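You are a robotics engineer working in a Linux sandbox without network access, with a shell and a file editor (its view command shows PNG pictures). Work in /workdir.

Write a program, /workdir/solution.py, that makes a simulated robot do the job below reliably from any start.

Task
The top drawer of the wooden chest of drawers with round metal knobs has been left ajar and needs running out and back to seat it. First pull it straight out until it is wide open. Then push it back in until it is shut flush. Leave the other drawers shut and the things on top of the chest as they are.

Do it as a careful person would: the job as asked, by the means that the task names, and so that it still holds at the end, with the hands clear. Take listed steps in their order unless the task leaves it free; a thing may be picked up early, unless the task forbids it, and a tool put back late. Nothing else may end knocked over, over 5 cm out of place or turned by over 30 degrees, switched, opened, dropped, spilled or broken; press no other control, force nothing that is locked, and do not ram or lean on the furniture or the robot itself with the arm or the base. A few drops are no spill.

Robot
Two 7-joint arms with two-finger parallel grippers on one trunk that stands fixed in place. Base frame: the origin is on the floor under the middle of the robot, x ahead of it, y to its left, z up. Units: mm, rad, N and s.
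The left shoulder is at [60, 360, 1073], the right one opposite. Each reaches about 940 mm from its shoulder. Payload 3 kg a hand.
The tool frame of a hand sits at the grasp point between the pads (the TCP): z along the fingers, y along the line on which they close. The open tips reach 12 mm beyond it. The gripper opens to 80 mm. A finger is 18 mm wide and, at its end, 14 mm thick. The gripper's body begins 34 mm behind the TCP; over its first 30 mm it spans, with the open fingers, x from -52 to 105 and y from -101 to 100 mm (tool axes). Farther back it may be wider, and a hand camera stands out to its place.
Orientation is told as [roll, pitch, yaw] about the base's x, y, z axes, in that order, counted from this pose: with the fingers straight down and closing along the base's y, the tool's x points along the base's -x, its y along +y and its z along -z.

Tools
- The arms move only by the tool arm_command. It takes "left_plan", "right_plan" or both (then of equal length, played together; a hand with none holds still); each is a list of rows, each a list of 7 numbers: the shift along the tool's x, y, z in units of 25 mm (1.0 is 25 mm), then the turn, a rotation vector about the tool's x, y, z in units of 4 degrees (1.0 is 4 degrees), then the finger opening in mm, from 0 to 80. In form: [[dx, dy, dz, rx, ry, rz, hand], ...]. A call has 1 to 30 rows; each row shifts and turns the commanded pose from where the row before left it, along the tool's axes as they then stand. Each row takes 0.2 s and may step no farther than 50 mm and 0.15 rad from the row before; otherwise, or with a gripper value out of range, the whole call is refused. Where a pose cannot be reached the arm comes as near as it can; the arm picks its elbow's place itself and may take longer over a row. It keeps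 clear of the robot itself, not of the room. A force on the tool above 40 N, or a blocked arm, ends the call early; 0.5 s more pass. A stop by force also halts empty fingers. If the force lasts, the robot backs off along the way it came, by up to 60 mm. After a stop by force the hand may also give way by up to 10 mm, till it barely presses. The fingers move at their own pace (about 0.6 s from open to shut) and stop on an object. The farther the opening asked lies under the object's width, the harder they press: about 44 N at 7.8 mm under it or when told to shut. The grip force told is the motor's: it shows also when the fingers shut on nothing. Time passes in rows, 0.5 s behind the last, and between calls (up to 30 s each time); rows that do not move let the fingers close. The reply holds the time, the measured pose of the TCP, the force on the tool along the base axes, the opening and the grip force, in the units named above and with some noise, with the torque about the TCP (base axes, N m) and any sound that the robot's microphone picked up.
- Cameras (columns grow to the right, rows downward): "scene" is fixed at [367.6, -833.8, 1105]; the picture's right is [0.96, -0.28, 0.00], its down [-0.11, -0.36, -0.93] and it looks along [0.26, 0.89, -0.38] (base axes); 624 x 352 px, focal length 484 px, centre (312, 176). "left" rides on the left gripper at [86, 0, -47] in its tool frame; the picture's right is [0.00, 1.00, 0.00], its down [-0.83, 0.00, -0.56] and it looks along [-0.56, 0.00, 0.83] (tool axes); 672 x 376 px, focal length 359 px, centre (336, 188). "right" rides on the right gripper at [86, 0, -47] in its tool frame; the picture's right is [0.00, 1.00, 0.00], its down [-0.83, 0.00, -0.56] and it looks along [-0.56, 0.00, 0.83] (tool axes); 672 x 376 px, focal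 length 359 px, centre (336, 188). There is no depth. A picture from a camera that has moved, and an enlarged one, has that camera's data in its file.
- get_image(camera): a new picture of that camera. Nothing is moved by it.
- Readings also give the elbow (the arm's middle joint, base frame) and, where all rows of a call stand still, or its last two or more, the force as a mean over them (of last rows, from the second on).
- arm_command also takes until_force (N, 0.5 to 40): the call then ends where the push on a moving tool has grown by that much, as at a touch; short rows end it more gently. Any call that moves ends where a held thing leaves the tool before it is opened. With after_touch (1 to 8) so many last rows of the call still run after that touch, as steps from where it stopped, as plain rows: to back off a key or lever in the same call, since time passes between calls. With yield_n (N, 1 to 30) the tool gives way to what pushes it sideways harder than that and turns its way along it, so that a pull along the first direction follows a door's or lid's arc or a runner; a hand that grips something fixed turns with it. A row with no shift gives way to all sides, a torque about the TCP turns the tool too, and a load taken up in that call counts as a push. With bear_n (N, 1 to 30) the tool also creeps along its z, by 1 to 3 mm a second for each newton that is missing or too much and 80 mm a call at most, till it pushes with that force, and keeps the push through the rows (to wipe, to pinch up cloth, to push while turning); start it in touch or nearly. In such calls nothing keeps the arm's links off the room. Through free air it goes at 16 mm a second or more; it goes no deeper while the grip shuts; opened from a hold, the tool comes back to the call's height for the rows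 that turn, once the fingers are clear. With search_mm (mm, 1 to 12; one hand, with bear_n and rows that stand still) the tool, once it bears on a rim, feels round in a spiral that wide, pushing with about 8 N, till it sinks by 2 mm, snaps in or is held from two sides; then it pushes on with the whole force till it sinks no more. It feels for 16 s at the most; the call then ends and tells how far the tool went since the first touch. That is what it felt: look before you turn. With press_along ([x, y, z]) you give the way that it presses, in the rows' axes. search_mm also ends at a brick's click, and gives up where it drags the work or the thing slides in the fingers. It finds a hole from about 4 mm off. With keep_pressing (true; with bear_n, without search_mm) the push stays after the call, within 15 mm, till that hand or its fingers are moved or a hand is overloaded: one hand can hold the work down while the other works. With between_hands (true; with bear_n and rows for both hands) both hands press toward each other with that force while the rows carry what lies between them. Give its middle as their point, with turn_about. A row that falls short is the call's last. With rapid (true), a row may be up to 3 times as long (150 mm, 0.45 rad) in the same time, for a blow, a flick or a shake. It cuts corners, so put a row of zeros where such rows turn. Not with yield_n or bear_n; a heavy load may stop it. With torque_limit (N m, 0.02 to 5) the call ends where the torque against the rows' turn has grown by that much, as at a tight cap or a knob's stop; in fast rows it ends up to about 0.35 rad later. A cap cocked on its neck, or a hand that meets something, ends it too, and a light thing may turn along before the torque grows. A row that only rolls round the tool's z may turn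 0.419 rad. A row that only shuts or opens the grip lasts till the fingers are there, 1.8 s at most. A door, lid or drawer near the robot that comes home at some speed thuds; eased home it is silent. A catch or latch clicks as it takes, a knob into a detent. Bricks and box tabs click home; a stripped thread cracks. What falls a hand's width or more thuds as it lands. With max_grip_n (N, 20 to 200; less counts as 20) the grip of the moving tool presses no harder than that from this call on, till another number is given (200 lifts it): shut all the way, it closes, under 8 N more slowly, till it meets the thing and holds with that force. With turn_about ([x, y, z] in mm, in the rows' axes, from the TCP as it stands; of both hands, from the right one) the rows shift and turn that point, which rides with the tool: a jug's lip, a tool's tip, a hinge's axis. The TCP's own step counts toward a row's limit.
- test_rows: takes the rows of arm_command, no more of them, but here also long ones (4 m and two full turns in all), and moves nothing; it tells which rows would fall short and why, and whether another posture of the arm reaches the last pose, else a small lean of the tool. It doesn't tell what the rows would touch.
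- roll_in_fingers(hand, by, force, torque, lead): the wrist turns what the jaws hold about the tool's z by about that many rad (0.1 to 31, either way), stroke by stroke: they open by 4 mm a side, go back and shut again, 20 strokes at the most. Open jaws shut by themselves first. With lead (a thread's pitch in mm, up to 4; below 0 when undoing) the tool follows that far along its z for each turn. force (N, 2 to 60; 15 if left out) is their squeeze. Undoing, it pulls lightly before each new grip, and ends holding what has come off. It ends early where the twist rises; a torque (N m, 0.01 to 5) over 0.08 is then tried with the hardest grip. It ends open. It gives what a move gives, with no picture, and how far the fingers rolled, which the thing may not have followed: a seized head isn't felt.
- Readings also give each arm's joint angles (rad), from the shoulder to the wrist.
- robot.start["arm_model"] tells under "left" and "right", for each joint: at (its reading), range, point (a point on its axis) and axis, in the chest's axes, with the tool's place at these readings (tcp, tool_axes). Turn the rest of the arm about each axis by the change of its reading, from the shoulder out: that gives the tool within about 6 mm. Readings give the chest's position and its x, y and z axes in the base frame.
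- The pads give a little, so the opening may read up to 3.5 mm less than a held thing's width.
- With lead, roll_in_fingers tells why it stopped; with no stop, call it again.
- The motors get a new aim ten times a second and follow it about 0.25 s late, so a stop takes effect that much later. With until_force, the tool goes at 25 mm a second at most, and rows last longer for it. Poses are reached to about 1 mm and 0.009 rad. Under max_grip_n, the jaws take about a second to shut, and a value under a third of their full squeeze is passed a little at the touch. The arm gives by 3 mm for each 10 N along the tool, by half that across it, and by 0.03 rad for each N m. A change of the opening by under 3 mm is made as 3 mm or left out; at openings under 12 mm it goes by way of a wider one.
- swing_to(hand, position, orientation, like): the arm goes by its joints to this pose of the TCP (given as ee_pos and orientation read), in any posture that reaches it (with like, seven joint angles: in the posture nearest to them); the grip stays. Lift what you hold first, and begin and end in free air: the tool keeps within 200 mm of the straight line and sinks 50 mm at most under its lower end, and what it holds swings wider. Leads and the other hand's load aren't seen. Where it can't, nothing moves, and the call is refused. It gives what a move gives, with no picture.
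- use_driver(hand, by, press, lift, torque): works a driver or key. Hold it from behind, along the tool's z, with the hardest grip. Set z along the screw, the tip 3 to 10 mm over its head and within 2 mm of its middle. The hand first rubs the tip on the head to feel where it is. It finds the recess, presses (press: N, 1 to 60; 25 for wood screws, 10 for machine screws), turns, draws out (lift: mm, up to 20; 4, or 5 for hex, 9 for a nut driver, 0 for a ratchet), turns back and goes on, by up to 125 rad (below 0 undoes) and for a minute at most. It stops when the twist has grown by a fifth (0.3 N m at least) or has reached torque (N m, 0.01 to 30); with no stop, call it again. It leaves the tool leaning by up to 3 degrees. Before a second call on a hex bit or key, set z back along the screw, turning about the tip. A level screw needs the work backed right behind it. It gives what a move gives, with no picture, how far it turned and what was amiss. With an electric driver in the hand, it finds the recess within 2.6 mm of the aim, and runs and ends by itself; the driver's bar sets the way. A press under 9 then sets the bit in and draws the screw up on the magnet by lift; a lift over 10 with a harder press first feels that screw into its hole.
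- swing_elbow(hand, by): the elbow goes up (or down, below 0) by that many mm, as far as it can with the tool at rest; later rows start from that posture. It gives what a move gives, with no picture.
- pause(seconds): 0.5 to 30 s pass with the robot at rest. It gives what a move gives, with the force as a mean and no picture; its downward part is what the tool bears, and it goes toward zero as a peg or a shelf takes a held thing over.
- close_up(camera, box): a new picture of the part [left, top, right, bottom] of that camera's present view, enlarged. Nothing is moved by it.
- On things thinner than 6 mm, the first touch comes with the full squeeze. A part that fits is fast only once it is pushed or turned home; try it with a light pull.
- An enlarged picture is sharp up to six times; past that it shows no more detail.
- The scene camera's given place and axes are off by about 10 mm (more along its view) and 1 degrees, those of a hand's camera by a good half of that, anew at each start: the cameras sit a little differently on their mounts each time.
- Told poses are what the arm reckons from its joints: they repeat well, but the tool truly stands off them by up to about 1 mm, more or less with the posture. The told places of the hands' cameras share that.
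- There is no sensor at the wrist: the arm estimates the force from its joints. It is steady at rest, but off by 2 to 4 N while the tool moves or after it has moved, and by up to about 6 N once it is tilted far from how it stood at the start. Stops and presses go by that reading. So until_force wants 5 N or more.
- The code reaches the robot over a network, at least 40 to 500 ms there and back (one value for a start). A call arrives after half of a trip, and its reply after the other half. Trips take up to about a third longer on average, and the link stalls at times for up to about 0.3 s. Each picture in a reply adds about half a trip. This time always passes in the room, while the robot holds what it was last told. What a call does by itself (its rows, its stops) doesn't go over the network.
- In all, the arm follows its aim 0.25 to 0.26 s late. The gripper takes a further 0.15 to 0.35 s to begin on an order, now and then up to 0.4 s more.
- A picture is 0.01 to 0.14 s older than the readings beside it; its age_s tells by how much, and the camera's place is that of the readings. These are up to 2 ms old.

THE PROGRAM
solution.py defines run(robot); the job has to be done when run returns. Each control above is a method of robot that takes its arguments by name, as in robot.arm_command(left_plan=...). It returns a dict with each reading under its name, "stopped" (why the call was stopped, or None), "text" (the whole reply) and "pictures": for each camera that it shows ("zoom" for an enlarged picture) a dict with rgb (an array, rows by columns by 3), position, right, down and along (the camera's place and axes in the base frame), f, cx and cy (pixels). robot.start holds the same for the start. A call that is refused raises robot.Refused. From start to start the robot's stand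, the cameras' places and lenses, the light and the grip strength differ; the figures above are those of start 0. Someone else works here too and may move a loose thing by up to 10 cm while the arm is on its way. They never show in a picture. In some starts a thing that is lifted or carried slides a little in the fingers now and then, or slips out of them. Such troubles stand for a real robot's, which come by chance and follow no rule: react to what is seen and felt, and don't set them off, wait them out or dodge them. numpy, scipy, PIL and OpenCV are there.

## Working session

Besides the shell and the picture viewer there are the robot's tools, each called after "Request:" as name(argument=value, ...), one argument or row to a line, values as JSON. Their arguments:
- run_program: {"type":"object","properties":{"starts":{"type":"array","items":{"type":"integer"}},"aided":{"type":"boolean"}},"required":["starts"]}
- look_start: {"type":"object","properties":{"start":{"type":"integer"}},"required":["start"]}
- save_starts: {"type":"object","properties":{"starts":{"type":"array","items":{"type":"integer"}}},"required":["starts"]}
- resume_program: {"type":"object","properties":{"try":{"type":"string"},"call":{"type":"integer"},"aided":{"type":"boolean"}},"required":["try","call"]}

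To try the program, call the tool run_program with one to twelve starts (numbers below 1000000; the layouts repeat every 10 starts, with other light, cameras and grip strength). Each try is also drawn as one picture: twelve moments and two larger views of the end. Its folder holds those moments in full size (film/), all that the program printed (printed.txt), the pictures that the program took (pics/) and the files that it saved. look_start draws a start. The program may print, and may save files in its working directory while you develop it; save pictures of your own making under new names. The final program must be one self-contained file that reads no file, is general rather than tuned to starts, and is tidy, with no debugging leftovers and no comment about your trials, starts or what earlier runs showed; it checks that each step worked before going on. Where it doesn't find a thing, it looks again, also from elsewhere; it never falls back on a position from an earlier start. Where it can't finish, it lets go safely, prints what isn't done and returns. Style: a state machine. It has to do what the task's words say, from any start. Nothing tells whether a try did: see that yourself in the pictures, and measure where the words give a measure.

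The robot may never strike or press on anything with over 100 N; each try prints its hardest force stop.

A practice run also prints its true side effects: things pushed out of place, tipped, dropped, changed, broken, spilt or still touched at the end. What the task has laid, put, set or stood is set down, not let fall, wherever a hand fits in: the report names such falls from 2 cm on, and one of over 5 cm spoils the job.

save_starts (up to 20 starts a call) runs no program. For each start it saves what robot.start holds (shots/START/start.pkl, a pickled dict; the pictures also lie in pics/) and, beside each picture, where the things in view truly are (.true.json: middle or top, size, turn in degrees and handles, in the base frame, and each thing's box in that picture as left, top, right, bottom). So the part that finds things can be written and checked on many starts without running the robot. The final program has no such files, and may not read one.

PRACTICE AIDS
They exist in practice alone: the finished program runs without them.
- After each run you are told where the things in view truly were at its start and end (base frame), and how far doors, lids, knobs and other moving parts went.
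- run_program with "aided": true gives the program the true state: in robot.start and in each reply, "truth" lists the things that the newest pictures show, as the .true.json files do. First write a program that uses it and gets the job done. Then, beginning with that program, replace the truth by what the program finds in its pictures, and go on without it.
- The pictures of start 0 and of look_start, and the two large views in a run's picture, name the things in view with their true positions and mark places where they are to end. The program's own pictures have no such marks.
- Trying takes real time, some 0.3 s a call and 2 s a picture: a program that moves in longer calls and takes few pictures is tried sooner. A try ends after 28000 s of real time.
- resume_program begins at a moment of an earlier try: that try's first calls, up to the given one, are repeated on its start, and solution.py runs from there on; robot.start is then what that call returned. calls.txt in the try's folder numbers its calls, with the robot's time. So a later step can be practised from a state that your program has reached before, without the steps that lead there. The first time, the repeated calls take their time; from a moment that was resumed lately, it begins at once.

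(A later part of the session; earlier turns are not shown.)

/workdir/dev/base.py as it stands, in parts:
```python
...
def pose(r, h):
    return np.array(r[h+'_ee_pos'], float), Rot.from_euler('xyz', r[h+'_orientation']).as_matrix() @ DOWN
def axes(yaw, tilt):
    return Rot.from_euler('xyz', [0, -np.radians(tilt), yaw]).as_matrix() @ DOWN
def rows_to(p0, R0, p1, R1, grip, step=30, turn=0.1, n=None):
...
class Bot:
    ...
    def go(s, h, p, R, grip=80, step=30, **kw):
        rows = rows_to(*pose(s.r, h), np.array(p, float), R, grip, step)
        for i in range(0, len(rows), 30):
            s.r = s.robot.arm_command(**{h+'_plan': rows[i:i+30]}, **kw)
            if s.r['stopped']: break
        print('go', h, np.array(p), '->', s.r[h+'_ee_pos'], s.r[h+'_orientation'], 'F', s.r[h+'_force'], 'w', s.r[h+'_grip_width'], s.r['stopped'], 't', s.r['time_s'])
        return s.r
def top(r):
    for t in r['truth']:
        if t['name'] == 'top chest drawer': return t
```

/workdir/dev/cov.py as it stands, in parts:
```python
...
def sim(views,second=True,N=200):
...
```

```bash
cd /workdir; cut -c1-230 runs/006_start0/printed.txt | head -48; echo; cut -c1-230 runs/006_start4/printed.txt | head -28
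```

```text
both [469.2, 230.1, 960.1] [469.9, -230.3, 960.5] None
both [450.4, 450.2, 951.2] [451.6, -450.4, 949.7] None
TEST left [696. -47. 698.] 40 left hand would fall short: row 30 (row 30: the arm would meet the robot's body; short by 5.0 mm and 0.0 rad; no clear posture reaches the last pose from here; it does with the tool turned by [0.0, 0.
TEST left [696. -47. 698.] 45 every row is in reach
TEST left [696. -47. 698.] 50 left hand would fall short: row 29, 30 (row 29: the arm would meet the robot's body; short by 4.0 mm and 0.0 rad; no clear posture reaches the last pose from here)
TEST left [ 696. -553.  698.] 40 left hand would fall short: row 2, 3, 4, 5, 6, 7, 8, 9, 10, 11, 12, 13, 14, 15, 16, 17, 18, 19, 20, 21, 22, 23, 24, 25, 26, 27, 28, 29, 30 (row 2: the arm is stretched; short by 274.0 mm and 0.017 
TEST left [ 696. -553.  698.] 45 left hand would fall short: row 2, 3, 4, 5, 6, 7, 8, 9, 10, 11, 12, 13, 14, 15, 16, 17, 18, 19, 20, 21, 22, 23, 24, 25, 26, 27, 28, 29, 30 (row 2: the arm is stretched; short by 274.0 mm and 0.017 
TEST left [ 696. -553.  698.] 50 left hand would fall short: row 2, 3, 4, 5, 6, 7, 8, 9, 10, 11, 12, 13, 14, 15, 16, 17, 18, 19, 20, 21, 22, 23, 24, 25, 26, 27, 28, 29, 30 (row 2: the arm is stretched; short by 274.0 mm and 0.017 
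TEST right [696. -47. 698.] 40 right hand would fall short: row 30 (row 30: the arm would meet the robot's body; short by 6.0 mm and 0.0 rad; no clear posture reaches the last pose from here; it does with the tool turned by [0.0, 
TEST right [696. -47. 698.] 45 every row is in reach
TEST right [696. -47. 698.] 50 right hand would fall short: row 29, 30 (row 29: the arm would meet the robot's body; short by 5.0 mm and 0.0 rad; no clear posture reaches the last pose from here)
TEST right [ 696. -553.  698.] 40 every row is in reach
TEST right [ 696. -553.  698.] 45 every row is in reach
TEST right [ 696. -553.  698.] 50 every row is in reach
CHOSEN right [696. -47. 698.]
go right [640.41 -47.   840.51] -> [639.7, -47.2, 839.1] [-0.005, -0.171, -0.002] F [0.1, 0.1, 0.0] w 80.1 None t 10.2
go right [625.93 -72.5  804.49] -> [626.7, -72.7, 804.8] [0.431, -0.459, -0.449] F [1.1, -0.6, 0.1] w 80.1 None t 13.1
go right [625.93 -72.5  804.49] -> [625.9, -71.6, 804.5] [-0.426, -0.452, 1.149] F [0.9, -1.0, -1.0] w 80.1 None t 17.7
go right [625.93 -21.5  804.49] -> [626.1, -21.3, 804.3] [0.421, -0.459, -1.154] F [0.7, -1.3, 0.1] w 80.1 None t 23.7
go right [625.93 -21.5  804.49] -> [626.1, -21.0, 804.8] [-0.419, -0.448, 0.45] F [1.2, -0.6, -0.3] w 80.1 None t 28.4
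go right [582.86 -47.   712.14] -> [583.2, -47.7, 711.8] [0.009, -0.794, -0.005] F [1.7, 0.0, -0.2] w 80.1 None t 31.4
go right [635.9  -47.   708.61] -> [635.4, -47.2, 707.8] [-0.005, -0.782, 0.005] F [1.7, -0.8, -0.3] w 80.1 None t 33.5
go right [656. -47. 698.] -> [656.0, -46.4, 698.6] [-0.004, -0.782, 0.005] F [1.9, -0.5, -1.2] w 80.1 None t 35.5
go right [698. -47. 698.] -> [698.0, -47.5, 698.1] [0.009, -0.784, -0.011] F [-0.1, -0.4, -1.2] w 80.1 None t 37.7
GRIP now 50.0 slip -2.0 grip 43.5 q [1.066, 1.269, -0.607, 1.735, 0.227, -0.29, 0.782] []
go right [678.01 -48.   698.1 ] -> [683.8, -47.4, 698.2] [-0.017, -0.779, -0.003] F [16.0, 5.3, -1.7] w 34.3 None t 42.7
    now 64.0 slip -1.8 grip 44.0 q [1.121, 1.26, -0.628, 1.784, 0.257, -0.279, 0.787] []
go right [594.85 -50.51 698.2 ] -> [594.6, -47.2, 698.5] [-0.023, -0.787, 0.009] F [17.2, 4.9, -5.0] w 34.3 None t 49.2
    now 152.9 slip -1.5 grip 43.9 q [1.318, 1.196, -0.627, 2.059, 0.36, -0.405, 0.806] []
go right [505.65 -50.31 698.5 ] -> [506.0, -47.2, 698.8] [-0.033, -0.796, 0.018] F [14.8, 5.1, -0.3] w 34.3 None t 55.8
    now 240.9 slip -0.9 grip 44.0 q [1.529, 1.159, -0.607, 2.271, 0.506, -0.469, 0.831] []
go right [417.05 -50.31 698.8 ] -> [439.3, -46.9, 699.1] [-0.029, -0.799, 0.01] F [-0.7, -0.4, -2.0] w 34.3 stopped in row 24 (right hand): the arm was blocked (hand on something outside); the commanded pose is now the measured on
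    now 306.9 slip -0.2 grip 43.9 q [1.77, 1.176, -0.663, 2.423, 0.457, -0.452, 1.073] ['stops so far: 1', 'stopped in row 24 (right hand): the arm was blocked (hand on something outside); the commanded pose is now the measured on
go right [437.3 -46.9 699.1] -> [439.4, -46.9, 699.1] [-0.028, -0.799, 0.012] F [5.4, 0.6, -0.2] w 34.3 None t 62.2
    now 306.8 slip -0.2 grip 44.4 q [1.768, 1.176, -0.661, 2.424, 0.457, -0.457, 1.072] ['stops so far: 1']
go right [437.4 -46.9 699.1] -> [439.3, -46.9, 699.1] [-0.026, -0.801, 0.013] F [9.1, 3.0, -1.0] w 34.2 None t 63.2
    now 306.9 slip -0.2 grip 43.8 q [1.782, 1.187, -0.679, 2.429, 0.415, -0.456, 1.121] ['stops so far: 1']
go right [437.3 -46.9 699.1] -> [439.2, -46.9, 699.2] [-0.028, -0.801, 0.014] F [12.0, 1.4, -0.1] w 34.3 None t 64.1
    now 306.9 slip -0.1 grip 43.8 q [1.785, 1.187, -0.681, 2.429, 0.419, -0.454, 1.121] ['stops so far: 1']
go right [469.18 -45.85 699.2 ] -> [459.2, -47.0, 698.9] [-0.035, -0.801, 0.022] F [-15.3, -6.7, 4.2] w 34.2 None t 68.7
    now 287.3 slip -0.5 grip 43.6 q [1.728, 1.194, -0.688, 2.391, 0.386, -0.456, 1.096] ['stops so far: 1']
go right [548.15 -43.89 698.9 ] -> [499.5, -47.1, 698.8] [-0.038, -0.808, 0.021] F [8.7, 1.8, 0.4] w 34.2 stopped in row 15 (right hand): the force on the tool changed by as much as was asked; the commanded pose now lies on the ro
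    now 247.2 slip -0.7 grip 44.2 q [1.628, 1.213, -0.703, 2.307, 0.346, -0.45, 1.061] ['stops so far: 1', "stopped in row 15 (right hand): the force on the tool changed by as much as was asked; the commanded pose now lies on the 
go right [501.5 -47.1 698.8] -> [499.4, -47.1, 698.8] [-0.037, -0.808, 0.023] F [3.3, 0.2, 0.3] w 34.2 None t 73.1
    now 247.3 slip -0.7 grip 44.5 q [1.627, 1.213, -0.702, 2.307, 0.344, -0.452, 1.061] ['stops so far: 1']
go right [501.4 -47.1 698.8] -> [499.4, -47.1, 698.8] [-0.037, -0.808, 0.023] F [-2.5, -0.5, -0.4] w 34.2 None t 74.2
    now 247.3 slip -0.7 grip 43.8 q [1.625, 1.211, -0.702, 2.307, 0.344, -0.452, 1.059] ['stops so far: 1']
go right [501.4 -47.1 698.8] -> [499.5, -47.1, 698.8] [-0.039, -0.806, 0.024] F [-5.0, -2.1, -0.6] w 34.2 None t 75.3

both [469.7, 229.4, 960.0] [470.0, -229.7, 960.1] None
both [450.1, 450.4, 950.7] [450.3, -450.1, 950.4] None
TEST left [596. 459. 698.] 40 every row is in reach
TEST left [596. 459. 698.] 45 every row is in reach
TEST left [596. 459. 698.] 50 every row is in reach
TEST left [954. 101. 698.] 40 left hand would fall short: row 2, 3, 4, 5, 6, 7, 8, 9, 10, 11, 12, 13, 14, 15, 16, 17, 18, 19, 20, 21, 22, 23, 24, 25, 26, 27, 28, 29, 30 (row 2: the arm is stretched; short by 81.0 mm and 0.105 rad;
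TEST left [954. 101. 698.] 45 left hand would fall short: row 2, 3, 4, 5, 6, 7, 8, 9, 10, 11, 12, 13, 14, 15, 16, 17, 18, 19, 20, 21, 22, 23, 24, 25, 26, 27, 28, 29, 30 (row 2: the arm is stretched; short by 81.0 mm and 0.105 rad;
TEST left [954. 101. 698.] 50 left hand would fall short: row 2, 3, 4, 5, 6, 7, 8, 9, 10, 11, 12, 13, 14, 15, 16, 17, 18, 19, 20, 21, 22, 23, 24, 25, 26, 27, 28, 29, 30 (row 2: the arm is stretched; short by 81.0 mm and 0.105 rad;
TEST right [596. 459. 698.] 40 right hand would fall short: row 2, 3, 4, 5, 6, 7, 8, 9, 10, 11, 12, 13, 14, 15, 30 (row 2: the arm is stretched; short by 82.0 mm and 0.087 rad; another posture of the arm reaches the last pose)
TEST right [596. 459. 698.] 45 right hand would fall short: row 2, 3, 4, 5, 6, 7, 8, 9, 10, 11, 12, 13, 14, 15, 28, 29, 30 (row 2: the arm is stretched; short by 82.0 mm and 0.087 rad; another posture of the arm reaches the last p
TEST right [596. 459. 698.] 50 right hand would fall short: row 2, 3, 4, 5, 6, 7, 8, 9, 10, 11, 12, 13, 14, 15, 26, 27, 28, 29, 30 (row 2: the arm is stretched; short by 82.0 mm and 0.087 rad; another posture of the arm reaches th
TEST right [954. 101. 698.] 40 right hand would fall short: row 2, 3, 4, 5, 6, 7, 8, 9, 10, 11, 12, 13, 14, 15, 16 (row 2: the arm is stretched; short by 110.0 mm and 0.122 rad; another posture of the arm reaches the last pose)
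TEST right [954. 101. 698.] 45 right hand would fall short: row 2, 3, 4, 5, 6, 7, 8, 9, 10, 11, 12, 13, 14, 15, 16 (row 2: the arm is stretched; short by 110.0 mm and 0.122 rad; another posture of the arm reaches the last pose)
TEST right [954. 101. 698.] 50 right hand would fall short: row 2, 3, 4, 5, 6, 7, 8, 9, 10, 11, 12, 13, 14, 15, 16 (row 2: the arm is stretched; short by 110.0 mm and 0.122 rad; another posture of the arm reaches the last pose)
CHOSEN left [596. 459. 698.]
go left [556.69 419.69 840.51] -> [557.1, 420.3, 839.9] [0.006, -0.175, 0.793] F [-0.4, 0.7, 1.1] w 80.0 None t 15.3
go left [564.49 391.42 804.49] -> [563.6, 391.2, 805.6] [0.424, -0.454, 0.333] F [2.3, 1.1, 0.2] w 80.0 None t 19.4
go left [564.49 391.42 804.49] -> [564.4, 391.6, 804.3] [-0.43, -0.448, 1.93] F [1.1, 0.7, 1.1] w 80.0 None t 25.4
go left [528.42 427.49 804.49] -> [529.3, 426.4, 805.6] [0.422, -0.449, -0.356] F [1.1, 0.5, 1.1] w 80.0 None t 32.5
go left [528.42 427.49 804.49] -> [529.2, 427.4, 806.7] [0.295, -0.539, -0.094] F [0.6, 0.3, 0.7] w 80.0 None t 36.0
go left [516.   379.   712.14] -> [528.7, 425.8, 804.8] [0.295, -0.539, -0.079] F [0.8, 0.1, 1.4] w 80.0 None t 39.0
go left [553.5  416.5  708.61] -> [529.9, 425.9, 802.9] [0.286, -0.543, -0.049] F [0.7, 0.6, 1.5] w 80.0 None t 42.1
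go left [567.72 430.72 698.  ] -> [531.8, 425.3, 800.3] [0.283, -0.555, -0.03] F [0.6, 0.5, 1.6] w 80.0 None t 45.2
go left [597.41 460.41 698.  ] -> [534.4, 426.6, 797.2] [0.286, -0.564, -0.005] F [1.1, 0.8, 1.2] w 80.0 None t 46.2
GRIP now 50.0 slip 66.3 grip 20.9 q [0.668, 0.653, -0.684, 2.674, -0.016, -0.572, 0.291] []
go left [520.76 412.27 797.4 ] -> [523.4, 413.8, 798.7] [0.286, -0.562, -0.005] F [1.7, 1.2, 0.4] w 0.0 None t 51.6
    now 50.0 slip 83.3 grip 21.3 q [0.724, 0.641, -0.689, 2.71, 0.028, -0.579, 0.29] []
go left [462.7  348.71 798.7 ] -> [518.5, 408.1, 800.1] [0.286, -0.562, -0.005] F [1.8, 0.2, -0.3] w 0.0 None t 53.1
```

```bash
cd /workdir; cut -c1-230 runs/006_start2/printed.txt | head -32; echo; cut -c1-230 runs/006_start7/printed.txt | head -36
```

```text
both [469.4, 230.1, 959.4] [469.7, -229.9, 960.1] None
both [449.5, 450.3, 950.6] [450.1, -449.9, 950.5] None
TEST left [696. -97. 698.] 40 left hand would fall short: row 30 (row 30: the arm would meet the robot's body; short by 6.0 mm and 0.0 rad; no clear posture reaches the last pose from here; it does with the tool turned by [0.14, -
TEST left [696. -97. 698.] 45 every row is in reach
TEST left [696. -97. 698.] 50 left hand would fall short: row 30 (row 30: the arm would meet the robot's body; short by 10.0 mm and 0.0 rad; no clear posture reaches the last pose from here; it does with the tool turned by [0.175,
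TEST left [ 696. -603.  698.] 40 left hand would fall short: row 2, 3, 4, 5, 6, 7, 8, 9, 10, 11, 12, 13, 14, 15, 16, 17, 18, 19, 20, 21, 22, 23, 24, 25, 26, 27, 28, 29, 30 (row 2: the arm is stretched; short by 317.0 mm and 0.017 
TEST left [ 696. -603.  698.] 45 left hand would fall short: row 2, 3, 4, 5, 6, 7, 8, 9, 10, 11, 12, 13, 14, 15, 16, 17, 18, 19, 20, 21, 22, 23, 24, 25, 26, 27, 28, 29, 30 (row 2: the arm is stretched; short by 317.0 mm and 0.017 
TEST left [ 696. -603.  698.] 50 left hand would fall short: row 2, 3, 4, 5, 6, 7, 8, 9, 10, 11, 12, 13, 14, 15, 16, 17, 18, 19, 20, 21, 22, 23, 24, 25, 26, 27, 28, 29, 30 (row 2: the arm is stretched; short by 317.0 mm and 0.017 
TEST right [696. -97. 698.] 40 right hand would fall short: row 30 (row 30: the arm would meet the robot's body; short by 7.0 mm and 0.0 rad; no clear posture reaches the last pose from here; it does with the tool turned by [0.0, 
TEST right [696. -97. 698.] 45 right hand would fall short: row 28, 29, 30 (row 28: the arm would meet the robot's body; short by 20.0 mm and 0.0 rad; no clear posture reaches the last pose from here; it does with the tool turned 
TEST right [696. -97. 698.] 50 right hand would fall short: row 25, 26, 27, 28, 29, 30 (row 25: the arm would meet the robot's body; short by 10.0 mm and 0.0 rad; no clear posture reaches the last pose from here)
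TEST right [ 696. -603.  698.] 40 every row is in reach
TEST right [ 696. -603.  698.] 45 every row is in reach
TEST right [ 696. -603.  698.] 50 every row is in reach
CHOSEN right [696. -97. 698.]
go right [640.41 -97.   840.51] -> [639.7, -97.1, 840.7] [-0.002, -0.171, 0.004] F [-0.4, -1.0, -0.1] w 80.2 None t 14.7
go right [ 625.93 -122.5   804.49] -> [626.4, -123.2, 804.3] [0.424, -0.456, -0.45] F [0.7, 1.5, 0.2] w 80.2 None t 18.8
go right [ 625.93 -122.5   804.49] -> [625.6, -121.4, 803.8] [-0.424, -0.456, 1.143] F [-0.8, 0.6, 1.1] w 80.2 None t 24.2
go right [625.93 -71.5  804.49] -> [626.2, -71.2, 804.4] [0.424, -0.452, -1.141] F [-0.1, -1.3, -0.4] w 80.2 None t 30.9
go right [625.93 -71.5  804.49] -> [626.3, -71.6, 804.3] [-0.429, -0.461, 0.451] F [0.5, -1.4, -0.3] w 80.2 None t 36.6
go right [582.86 -97.   712.14] -> [582.2, -97.5, 712.3] [0.0, -0.78, -0.007] F [0.6, 0.1, 0.6] w 80.2 None t 40.4
go right [635.9  -97.   708.61] -> [636.2, -96.2, 708.3] [-0.01, -0.785, 0.011] F [-0.9, -0.9, -1.1] w 80.2 None t 43.5
go right [656. -97. 698.] -> [655.7, -97.7, 698.3] [0.003, -0.782, -0.009] F [-0.6, 0.0, 0.3] w 80.2 None t 46.5
go right [698. -97. 698.] -> [697.8, -96.6, 698.1] [-0.002, -0.789, 0.005] F [-1.1, -0.9, 0.6] w 80.2 None t 49.0
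GRIP now 50.0 slip -1.9 grip 35.7 q [0.958, 1.215, -0.529, 1.819, 0.257, -0.396, 0.634] []
go right [677.91 -97.6  698.4 ] -> [684.7, -96.8, 698.6] [0.014, -0.789, 0.005] F [16.3, 2.2, -0.2] w 34.2 None t 54.3
    now 62.6 slip -1.3 grip 35.9 q [0.956, 1.19, -0.508, 1.866, 0.246, -0.442, 0.628] []
go right [595.75 -99.91 698.6 ] -> [613.8, -96.6, 699.0] [0.023, -0.796, -0.005] F [-3.4, 0.6, -0.7] w 34.2 stopped in row 25 (right hand): the force on the tool changed by as much as was asked; the commanded pose now lies on the 
    now 133.1 slip -0.9 grip 36.4 q [1.077, 1.133, -0.489, 2.082, 0.342, -0.564, 0.63] ["stopped in row 25 (right hand): the force on the tool changed by as much as was asked; the commanded pose now lies on the row's line, as far 
go right [611.8 -96.6 699. ] -> [613.8, -96.6, 698.9] [0.023, -0.798, -0.009] F [4.9, 2.8, -1.1] w 34.2 None t 61.4
    now 133.1 slip -0.9 grip 36.7 q [1.079, 1.134, -0.49, 2.082, 0.347, -0.564, 0.63] []
go right [611.8 -96.6 698.9] -> [613.6, -96.6, 699.1] [0.023, -0.8, -0.01] F [9.0, -0.2, -1.1] w 34.2 None t 62.6

both [470.2, 229.5, 959.4] [469.9, -230.2, 960.4] None
both [450.0, 450.1, 950.1] [449.2, -450.2, 949.1] None
TEST left [646.  53. 698.] 40 left hand would fall short: row 28, 29, 30 (row 28: the arm would meet the robot's body; short by 16.0 mm and 0.0 rad; no clear posture reaches the last pose from here)
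TEST left [646.  53. 698.] 45 left hand would fall short: row 28, 29, 30 (row 28: the arm would meet the robot's body; short by 11.0 mm and 0.0 rad; no clear posture reaches the last pose from here)
TEST left [646.  53. 698.] 50 left hand would fall short: row 27, 28, 29, 30 (row 27: the arm would meet the robot's body; short by 15.0 mm and 0.0 rad; no clear posture reaches the last pose from here)
TEST left [ 646. -453.  698.] 40 left hand would fall short: row 2, 3, 4, 5, 6, 7, 8, 9, 10, 11, 12, 13, 14, 15, 16, 17, 18, 19, 20, 21, 22, 23, 24, 25, 26, 27, 28, 29, 30 (row 2: the arm is stretched; short by 152.0 mm and 0.017 
TEST left [ 646. -453.  698.] 45 left hand would fall short: row 2, 3, 4, 5, 6, 7, 8, 9, 10, 11, 12, 13, 14, 15, 16, 17, 18, 19, 20, 21, 22, 23, 24, 25, 26, 27, 28, 29, 30 (row 2: the arm is stretched; short by 152.0 mm and 0.017 
TEST left [ 646. -453.  698.] 50 left hand would fall short: row 2, 3, 4, 5, 6, 7, 8, 9, 10, 11, 12, 13, 14, 15, 16, 17, 18, 19, 20, 21, 22, 23, 24, 25, 26, 27, 28, 29, 30 (row 2: the arm is stretched; short by 152.0 mm and 0.017 
TEST right [646.  53. 698.] 40 right hand would fall short: row 28, 29, 30 (row 28: the arm would meet the robot's body; short by 16.0 mm and 0.0 rad; no clear posture reaches the last pose from here)
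TEST right [646.  53. 698.] 45 right hand would fall short: row 28, 29, 30 (row 28: the arm would meet the robot's body; short by 11.0 mm and 0.0 rad; no clear posture reaches the last pose from here)
TEST right [646.  53. 698.] 50 right hand would fall short: row 27, 28, 29, 30 (row 27: the arm would meet the robot's body; short by 10.0 mm and 0.0 rad; no clear posture reaches the last pose from here)
TEST right [ 646. -453.  698.] 40 right hand would fall short: row 28, 29, 30 (row 28: the arm would meet the robot's body; short by 18.0 mm and 0.0 rad; no clear posture reaches the last pose from here)
TEST right [ 646. -453.  698.] 45 right hand would fall short: row 27, 28, 29, 30 (row 27: the arm would meet the robot's body; short by 11.0 mm and 0.0 rad; no clear posture reaches the last pose from here)
TEST right [ 646. -453.  698.] 50 right hand would fall short: row 14, 15, 16, 26, 27, 28, 29, 30 (row 14: joint 5 at its end (1 is at the shoulder); short by 15.0 mm and 0.0 rad; no clear posture reaches the last pose from here)
CHOSEN left [646.  53. 698.]
go left [590.41  53.   840.51] -> [589.9, 52.6, 839.8] [0.005, -0.176, -0.002] F [-0.4, 0.9, -0.7] w 80.1 None t 12.2
go left [575.93  27.5  804.49] -> [575.9, 28.0, 804.5] [0.422, -0.454, -0.452] F [0.0, 0.8, -1.4] w 80.1 None t 15.7
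go left [575.93  27.5  804.49] -> [575.9, 28.0, 804.8] [-0.429, -0.45, 1.157] F [-0.6, -0.1, -0.8] w 80.1 None t 20.4
go left [575.93  78.5  804.49] -> [576.2, 78.6, 804.9] [0.426, -0.449, -1.15] F [-0.7, -2.2, -2.1] w 80.1 None t 26.5
go left [575.93  78.5  804.49] -> [576.5, 78.8, 804.5] [-0.428, -0.454, 0.448] F [-0.2, -1.6, -1.3] w 80.1 None t 31.5
go left [532.86  53.   712.14] -> [532.9, 52.6, 712.1] [0.002, -0.785, -0.004] F [0.6, -1.1, -2.7] w 80.1 None t 34.7
go left [585.9   53.   708.61] -> [585.8, 53.7, 709.1] [0.003, -0.784, -0.005] F [1.0, -0.8, -2.5] w 80.1 None t 37.1
go left [606.  53. 698.] -> [605.4, 52.6, 697.9] [0.002, -0.785, 0.005] F [1.2, 0.3, -2.0] w 80.1 None t 39.3
go left [648.  53. 698.] -> [648.5, 53.3, 697.6] [0.004, -0.784, -0.003] F [-0.1, 0.0, -1.6] w 80.1 None t 41.7
GRIP now 50.0 slip -2.5 grip 35.0 q [1.218, 1.255, -0.712, 1.927, 0.035, -0.368, 1.066] []
go left [628.51  52.3  698.2 ] -> [633.4, 52.9, 698.0] [0.004, -0.787, 0.0] F [14.7, 1.3, -2.0] w 34.2 None t 46.7
    now 64.7 slip -2.1 grip 34.7 q [1.264, 1.251, -0.719, 1.974, 0.066, -0.382, 1.07] []
go left [544.45  49.79 698.  ] -> [545.3, 53.1, 698.3] [0.009, -0.787, 0.002] F [14.9, 5.8, -0.7] w 34.2 None t 53.3
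    now 152.8 slip -2.1 grip 35.0 q [1.485, 1.211, -0.717, 2.218, 0.201, -0.454, 1.091] []
go left [456.35  49.99 698.3 ] -> [456.7, 53.2, 698.5] [0.007, -0.794, -0.019] F [14.4, 6.1, 0.0] w 34.2 None t 59.9
    now 240.6 slip -1.3 grip 34.9 q [1.698, 1.182, -0.675, 2.414, 0.347, -0.511, 1.112] []
go left [367.75  50.09 698.5 ] -> [419.0, 53.3, 698.7] [0.005, -0.791, -0.008] F [-2.6, 1.2, -3.1] w 34.2 stopped in row 14 (left hand): the arm was blocked (hand on something outside); the commanded pose is now the measured one t
    now 277.9 slip -0.9 grip 35.2 q [1.861, 1.208, -0.726, 2.496, 0.264, -0.482, 1.318] ['stops so far: 1', 'stopped in row 14 (left hand): the arm was blocked (hand on something outside); the commanded pose is now the measured on
go left [417.   53.3 698.7] -> [419.1, 53.3, 698.7] [0.005, -0.791, -0.005] F [-0.9, 0.6, -2.8] w 34.2 None t 64.2
    now 277.9 slip -1.0 grip 35.3 q [1.862, 1.208, -0.726, 2.496, 0.267, -0.478, 1.318] ['stops so far: 1']
go left [417.1  53.3 698.7] -> [419.0, 53.3, 698.7] [0.005, -0.793, -0.005] F [5.3, 0.9, -3.1] w 34.2 None t 65.4
```

```bash
cd /workdir; for s in 0 2 7; do sed -n '50,58p' runs/006_start$s/calls.txt | tr '\n' ';'; echo; done; cat dev/base.py > solution.py; cat >> solution.py <<'EOF'
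def run(robot):
    b = Bot(robot)
    h='left' if b.r['left_grip_width']<50 else 'right'
    ax=np.array([-1.,0,0])
    def show(tag):
        print(tag,'now',top(b.r)['now'],'q',b.r[h+'_joint angles'],b.r[h+'_elbow'],[l for l in b.r['text'].split('\n') if l.startswith(('heard'))])
    def slide(v,step,**kw):
        p,Rn=pose(b.r,h); b.go(h,p+v,Rn,grip=0,step=step,**kw); show('   ')
    show('')
    for sgn,lim in ((1,342),(-1,1)):
        slide(sgn*ax*14,1.5)
        for i in range(12):
            slide(sgn*ax*89,3,until_force=8)
            if sgn*top(b.r)['now']>sgn*lim: break
            if b.r['stopped']: slide(sgn*ax*12,1.5)
        for i in range(5): slide(sgn*ax*2,1)
        slide(-sgn*ax*10,2)
EOF
cat > dev/ik.py <<'EOF'
import numpy as np, pickle
from scipy.spatial.transform import Rotation as Rot
from scipy.optimize import minimize
np.set_printoptions(precision=2, suppress=True, linewidth=200)
S=pickle.load(open('/workdir/shots/0/start.pkl','rb'))
DOWN=np.diag([-1.,1,-1])
def fk(h,q):
    m=S['arm_model'][h]; R=np.eye(3); t=np.zeros(3); pts=[]
    for i in range(7):
        p=np.array(m['point'][i]); pts.append(R@p+t+[0,0,1073])
        Ri=Rot.from_rotvec(np.array(m['axis'][i])*(q[i]-m['at'][i])).as_matrix()
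        t=R@(p-Ri@p)+t; R=R@Ri
    return R@np.array(m['tcp'])+t+[0,0,1073], R@np.array(m['tool_axes']).T, pts
def best(h,p,R,q0):
    rng=np.array(S['arm_model'][h]['range'])
    def eq(x):
        pp,RR,_=fk(h,x[:7]); return np.r_[(pp-p)/300,Rot.from_matrix(RR@R.T).as_rotvec()]
    r=minimize(lambda x:-x[7],np.r_[q0,0],constraints=[{'type':'eq','fun':eq},{'type':'ineq','fun':lambda x:np.r_[x[:7]-rng[:,0]-x[7],rng[:,1]-x[:7]-x[7]]}],method='SLSQP',options={'maxiter':60})
    return r.x[:7], (r.x[7] if np.abs(eq(r.x)).max()<1e-3 else -9)
if __name__=='__main__':
  for name,h,k,yaw in [('A','right',(696,-47),0),('A','left',(696,-47),0),('A','right',(696,-553),0),('C','right',(696,-97),0),('C','left',(696,-97),0),('C','right',(696,-603),0),('B','left',(646,53),0),('B','right',(646,53),0),('B','right',(646,-453),0),('D','left',(596,459),45)]:
    n=-np.array([np.cos(np.radians(yaw)),np.sin(np.radians(yaw)),0])
    for tilt,phi in ((45,0),(40,0),(45,30),(45,-30)):
        R=Rot.from_rotvec(n*np.radians(phi)).as_matrix()@Rot.from_euler('xyz',[0,-tilt,yaw],degrees=True).as_matrix()@DOWN
        q=np.array([1.2,1.2,-.6,2,0,-.3,.8]); 
        if k[1]<-400: q=np.array([-1.2,1.2,.6,2,0,-.3,-.8])
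        ms=[]
        for s in (-50,50,150,220,293):
            q,m=best(h,np.r_[k,698]+n*s,R,q); ms.append(m)
        print(name,h,k,tilt,phi,np.array(ms),q)
EOF
python3 dev/ik.py
```

```text
50 68.7 s arm_command;51 72.1 s arm_command;52 73.1 s arm_command;53 74.2 s arm_command;54 75.3 s arm_command;55 77.5 s arm_command;56 79.1 s arm_command;57 80.2 s pause;58 80.2 s get_image;
50 76.8 s arm_command;51 78.0 s arm_command;52 79.2 s arm_command;53 81.2 s arm_command;54 82.6 s arm_command;55 83.9 s pause;56 84.2 s get_image;57 86.7 s arm_command;58 88.0 s pause;
50 71.0 s arm_command;51 77.7 s arm_command;52 84.3 s arm_command;53 90.7 s arm_command;54 91.7 s arm_command;55 92.7 s arm_command;56 93.8 s arm_command;57 95.6 s arm_command;58 97.0 s arm_command;
A right (696, -47) 45 0 [0.39 0.22 0.13 0.11 0.13] [ 1.99  1.27 -0.83  2.52  0.   -0.44  1.64]
A right (696, -47) 40 0 [0.51 0.28 0.17 0.13 0.13] [ 1.87  1.15 -0.78  2.52  0.   -0.44  1.5 ]
A right (696, -47) 45 30 [0.54 0.5  0.5  0.51 0.54] [ 2.04  1.19 -0.88  2.38 -0.3   0.16  1.54]
A right (696, -47) 45 -30 [ 0.02 -0.22 -0.39 -0.43 -0.4 ] [ 2.12  1.73 -0.91  2.52 -0.   -0.98  2.43]
A left (696, -47) 45 0 [0.4  0.42 0.37 0.35 0.38] [ 2.01  1.24 -0.85  2.31 -0.05 -0.2   1.67]
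A left (696, -47) 40 0 [0.47 0.51 0.4  0.37 0.38] [ 1.91  1.14 -0.83  2.3  -0.2  -0.2   1.7 ]
A left (696, -47) 45 30 [ 0.17 -0.05 -0.17 -0.19 -0.16] [ 2.06  1.53 -0.91  2.35  0.   -0.74  2.24]
A left (696, -47) 45 -30 [0.38 0.54 0.55 0.56 0.57] [ 1.96  1.16 -0.82  2.11 -0.31  0.4   1.51]
A right (696, -553) 45 0 [ 0.16 -0.03 -0.17 -0.23 -0.23] [-1.89  1.42  0.79  2.71  0.   -0.8  -1.69]
A right (696, -553) 40 0 [ 0.25  0.05 -0.11 -0.19 -0.23] [-1.71  1.25  0.74  2.71  0.   -0.8  -1.46]
A right (696, -553) 45 30 [-0.02 -0.28 -0.53 -0.67 -0.71] [ 1.62  2.44 -0.62  2.63  0.16 -1.29  1.76]
A right (696, -553) 45 -30 [0.69 0.86 0.89 0.75 0.6 ] [-1.87  1.13  0.93  2.44  1.59  0.09 -2.64]
C right (696, -97) 45 0 [ 0.28  0.11  0.   -0.03 -0.01] [ 1.96  1.31 -0.82  2.61  0.   -0.59  1.66]
C right (696, -97) 40 0 [ 0.38  0.18  0.05  0.   -0.01] [ 1.82  1.18 -0.77  2.61  0.   -0.59  1.49]
C right (696, -97) 45 30 [0.51 0.45 0.44 0.46 0.5 ] [ 2.06  1.22 -0.89  2.49 -0.32  0.03  1.57]
C right (696, -97) 45 -30 [-0.02 -0.27 -0.5  -0.56 -0.53] [ 2.18  1.91 -0.89  2.58  0.02 -1.1   2.6 ]
C left (696, -97) 45 0 [0.37 0.42 0.45 0.47 0.49] [ 1.99  1.24 -0.84  2.17  0.04 -0.07  1.59]
C left (696, -97) 40 0 [0.37 0.51 0.53 0.5  0.51] [ 1.89  1.14 -0.79  2.17 -0.06 -0.07  1.57]
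C left (696, -97) 45 30 [ 0.25  0.06 -0.04 -0.06 -0.03] [ 2.02  1.46 -0.88  2.24  0.05 -0.61  2.11]
C left (696, -97) 45 -30 [0.1  0.53 0.55 0.56 0.57] [ 1.89  1.16 -0.77  1.95 -0.34  0.53  1.51]
C right (696, -603) 45 0 [ 0.24  0.07 -0.05 -0.08 -0.07] [-1.94  1.34  0.81  2.64  0.   -0.65 -1.66]
C right (696, -603) 40 0 [ 0.33  0.14  0.01 -0.05 -0.07] [-1.79  1.19  0.76  2.64  0.   -0.65 -1.48]
C right (696, -603) 45 30 [-0.02 -0.28 -0.53 -9.   -0.57] [-2.32  2.1   0.87  2.6   0.   -1.15 -2.84]
C right (696, -603) 45 -30 [0.65 0.83 0.94 0.79 0.65] [-1.45  0.77  0.53  2.39  1.57  0.55 -2.39]
B left (646, 53) 45 0 [0.28 0.15 0.1  0.1  0.16] [ 2.15  1.26 -0.82  2.62 -0.   -0.42  1.76]
B left (646, 53) 40 0 [0.35 0.21 0.12 0.11 0.14] [ 2.03  1.15 -0.78  2.62 -0.   -0.43  1.63]
B left (646, 53) 45 30 [-0.11 -0.33 -0.44 -0.44 -0.36] [ 2.26  1.67 -0.82  2.62  0.08 -0.94  2.44]
B left (646, 53) 45 -30 [0.52 0.49 0.5  0.53 0.57] [ 2.19  1.16 -0.85  2.46 -0.17  0.19  1.51]
B right (646, 53) 45 0 [0.42 0.41 0.37 0.38 0.47] [ 2.16  1.26 -0.71  2.27  0.93 -0.1   0.9 ]
B right (646, 53) 40 0 [0.51 0.46 0.39 0.39 0.42] [ 2.04  1.12 -0.81  2.37 -0.05 -0.15  1.65]
B right (646, 53) 45 30 [0.51 0.55 0.56 0.57 0.58] [ 2.09  1.15 -0.82  2.16 -0.21  0.45  1.49]
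B right (646, 53) 45 -30 [ 0.06 -0.11 -0.17 -0.16 -0.1 ] [ 2.18  1.46 -0.84  2.42  0.12 -0.68  2.18]
B right (646, -453) 45 0 [-0.08 -0.3  -0.48 -0.55 -0.52] [-2.12  1.8   0.66  2.87  0.   -1.1  -2.13]
B right (646, -453) 40 0 [ 0.03 -0.19 -0.41 -0.53 -0.58] [-1.79  1.58  0.69  2.86  0.   -1.16 -1.75]
B right (646, -453) 45 30 [-0.06 -0.27 -0.45 -0.51 -0.48] [ 2.2   2.16 -0.39  2.88  0.   -1.06  2.05]
B right (646, -453) 45 -30 [0.26 0.13 0.07 0.07 0.14] [-2.12  1.42  0.69  2.87  0.   -0.44 -1.53]
D left (596, 459) 45 0 [0.13 0.1  0.16 0.26 0.49] [ 1.89  1.24 -0.59  2.55  1.49 -0.    0.8 ]
D left (596, 459) 40 0 [0.17 0.12 0.14 0.22 0.34] [ 1.61  1.02 -0.55  2.7   0.75 -0.24  1.3 ]
D left (596, 459) 45 30 [-0.38 -0.44 -0.36 -0.25 -0.1 ] [ 1.78  1.35 -0.54  2.76  0.54 -0.68  2.18]
D left (596, 459) 45 -30 [0.49 0.51 0.56 0.52 0.51] [ 1.92  1.22 -0.8   2.52  0.53  0.47  1.22]
```

```bash
cd /workdir; sed -i '/^A=\[view/,$d' dev/cov.py; cat >> dev/cov.py <<'EOF'
def lv(phi,tilt,roll,kt):
    R=Rot.from_euler('x',-phi,degrees=True).as_matrix()@tool(0,tilt,roll); return -R@np.array(kt,float),R
F=[lv(0,10,0,(-30,0,150)),lv(30,45,-60,(0,0,140)),lv(30,45,0,(-70,0,90)),lv(30,45,0,(-35,0,50))]
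G=[lv(0,10,0,(-30,0,150)),lv(15,25,-60,(0,0,160)),lv(30,45,-60,(0,0,140)),lv(30,45,15,(0,0,140)),lv(30,45,0,(-70,0,90)),lv(30,45,0,(-35,0,50))]
H=[lv(0,10,0,(-30,0,150)),lv(30,25,-60,(0,0,160)),lv(45,50,-45,(-20,0,130)),lv(30,45,0,(-70,0,90)),lv(30,45,0,(-35,0,50))]
I=[lv(0,10,0,(-30,0,150)),lv(45,50,-60,(0,0,140)),lv(30,45,0,(-70,0,90)),lv(30,45,0,(-35,0,50))]
for n,v in zip('FGHI',(F,G,H,I)): print(n,sim(v,N=100),sim(v,False,N=100))
EOF
python3 dev/cov.py
cat dev/base.py > solution.py; cat >> solution.py <<'EOF'
def tool(yaw,tilt,roll=0,lean=0): return (Rot.from_euler('z',yaw)*Rot.from_euler('x',-lean,degrees=True)).as_matrix()@axes(0,tilt)@Rot.from_euler('z',roll,degrees=True).as_matrix()
def both(b, pl, Rl, pr, Rr):
    n = 1
    for h,p,R in (('left',pl,Rl),('right',pr,Rr)):
        n = max(n, len(rows_to(*pose(b.r,h), np.array(p,float), R, 80)))
    z=[[0,0,0,0,0,0,80]]
    b.r = b.robot.arm_command(left_plan=rows_to(*pose(b.r,'left'),np.array(pl,float),Rl,80,n=n)+z, right_plan=rows_to(*pose(b.r,'right'),np.array(pr,float),Rr,80,n=n)+z)
    print('both', b.r['left_ee_pos'], b.r['right_ee_pos'], b.r['stopped'])
def run(robot):
    b = Bot(robot)
    d = top(robot.start)
    ax = np.array(d['axis']); ax/=np.linalg.norm(ax)
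    yaw = np.arctan2(-ax[1], -ax[0]); lat=np.array([-np.sin(yaw),np.cos(yaw),0])
    for (x,y,z,t) in ((470,230,960,15),(450,450,950,15)):
        both(b,[x,y,z],tool(0,t),[x,-y,z],tool(0,t))
        robot.get_image(camera='left'); robot.get_image(camera='right')
    cands=[]
    for hh in ['left','right']:
      for kk in d['handles']:
            kk=np.array(kk); sh=np.array([60,360 if hh=='left' else -360,1073]); side=np.sign((kk-sh)@lat)
            R = tool(yaw, 45,0,30*side); p0,R0 = pose(b.r, hh)
            R1=tool(yaw,10); p1=kk-R1@[-30,0,150]
            rows = rows_to(p0,R0,p1,R1,80,n=2)+rows_to(p1,R1,kk+ax*100,R,80,n=2)+rows_to(kk+ax*100,R,kk-ax*70,R,80,n=2)+rows_to(kk-ax*70,R,kk+ax*410,R,80,n=24)
            t = robot.test_rows(**{hh+'_plan':rows})
            print('TEST',hh,kk,round(float((kk-sh)@lat)),t['text'][:250])
            cands.append((abs(abs((kk-sh)@lat)-300)+1000*('stretched' in t['text']),hh,kk,side))
    _,h,k,side=min(cands,key=lambda c:c[0]); print('CHOSEN',h,k)
    for lean,tilt,roll,kt in ((0,10,0,(-30,0,150)),(15,25,-60,(0,0,160)),(30,45,-60,(0,0,140)),(30,45,0,(-70,0,90)),(30,45,0,(-35,0,50))):
        R=tool(yaw,tilt,roll*side,lean*side)
        b.go(h,k-R@np.array(kt),R); robot.pause(seconds=.5); robot.get_image(camera=h); print('    q',b.r[h+'_joint angles'])
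    b.go(h,k+ax*40,R); b.go(h,k-ax*2,R,until_force=8)
    b.r = robot.arm_command(**{h+'_plan':[[0,0,0,0,0,0,0]]}); robot.get_image(camera=h)
    def show(tag):
        print(tag,'now',top(b.r)['now'],'slip',round(float((pose(b.r,h)[0]-k)@ax-top(b.r)['now']+50),1),'grip',b.r[h+'_gripper_force'],'q',b.r[h+'_joint angles'],[l for l in b.r['text'].split('\n') if l.startswith('heard')])
    show('GRIP')
    def slide(v,step,**kw):
        p,Rn=pose(b.r,h); b.go(h,p+v,Rn,grip=0,step=step,**kw); show('   ')
    for sgn,lim in ((1,342),(-1,1)):
        slide(sgn*ax*14,1.5)
        for i in range(12):
            slide(sgn*ax*74,2.5,until_force=6)
            if sgn*top(b.r)['now']>sgn*lim: break
            if b.r['stopped']: slide(sgn*ax*12,1.5)
        slide(sgn*ax*6,1.5)
        for i in range(3): slide(sgn*ax*2,1)
        robot.get_image(camera=h)
        slide(-sgn*ax*10,2)
    b.r = robot.arm_command(**{h+'_plan':[[0,0,0,0,0,0,80]]}); show('OPEN')
    k=k-ax*50
    b.go(h,k+ax*40,R)
    for lean,tilt,roll,kt in ((30,45,0,(-70,0,90)),(0,10,0,(-60,0,170))):
        R=tool(yaw,tilt,roll*side,lean*side)
        b.go(h,k-R@np.array(kt),R); robot.pause(seconds=.5); robot.get_image(camera=h)
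EOF
```

```text
F (array([1.02, 0.64, 1.23]), 8) (array([1.28, 0.76, 1.51]), 4)
G (array([0.64, 0.5 , 0.76]), 11) (array([0.67, 0.59, 0.9 ]), 6)
H (array([0.89, 0.57, 0.94]), 10) (array([1.05, 0.56, 1.  ]), 5)
I (array([1.1 , 0.55, 1.12]), 8) (array([1.37, 0.63, 1.36]), 4)
```

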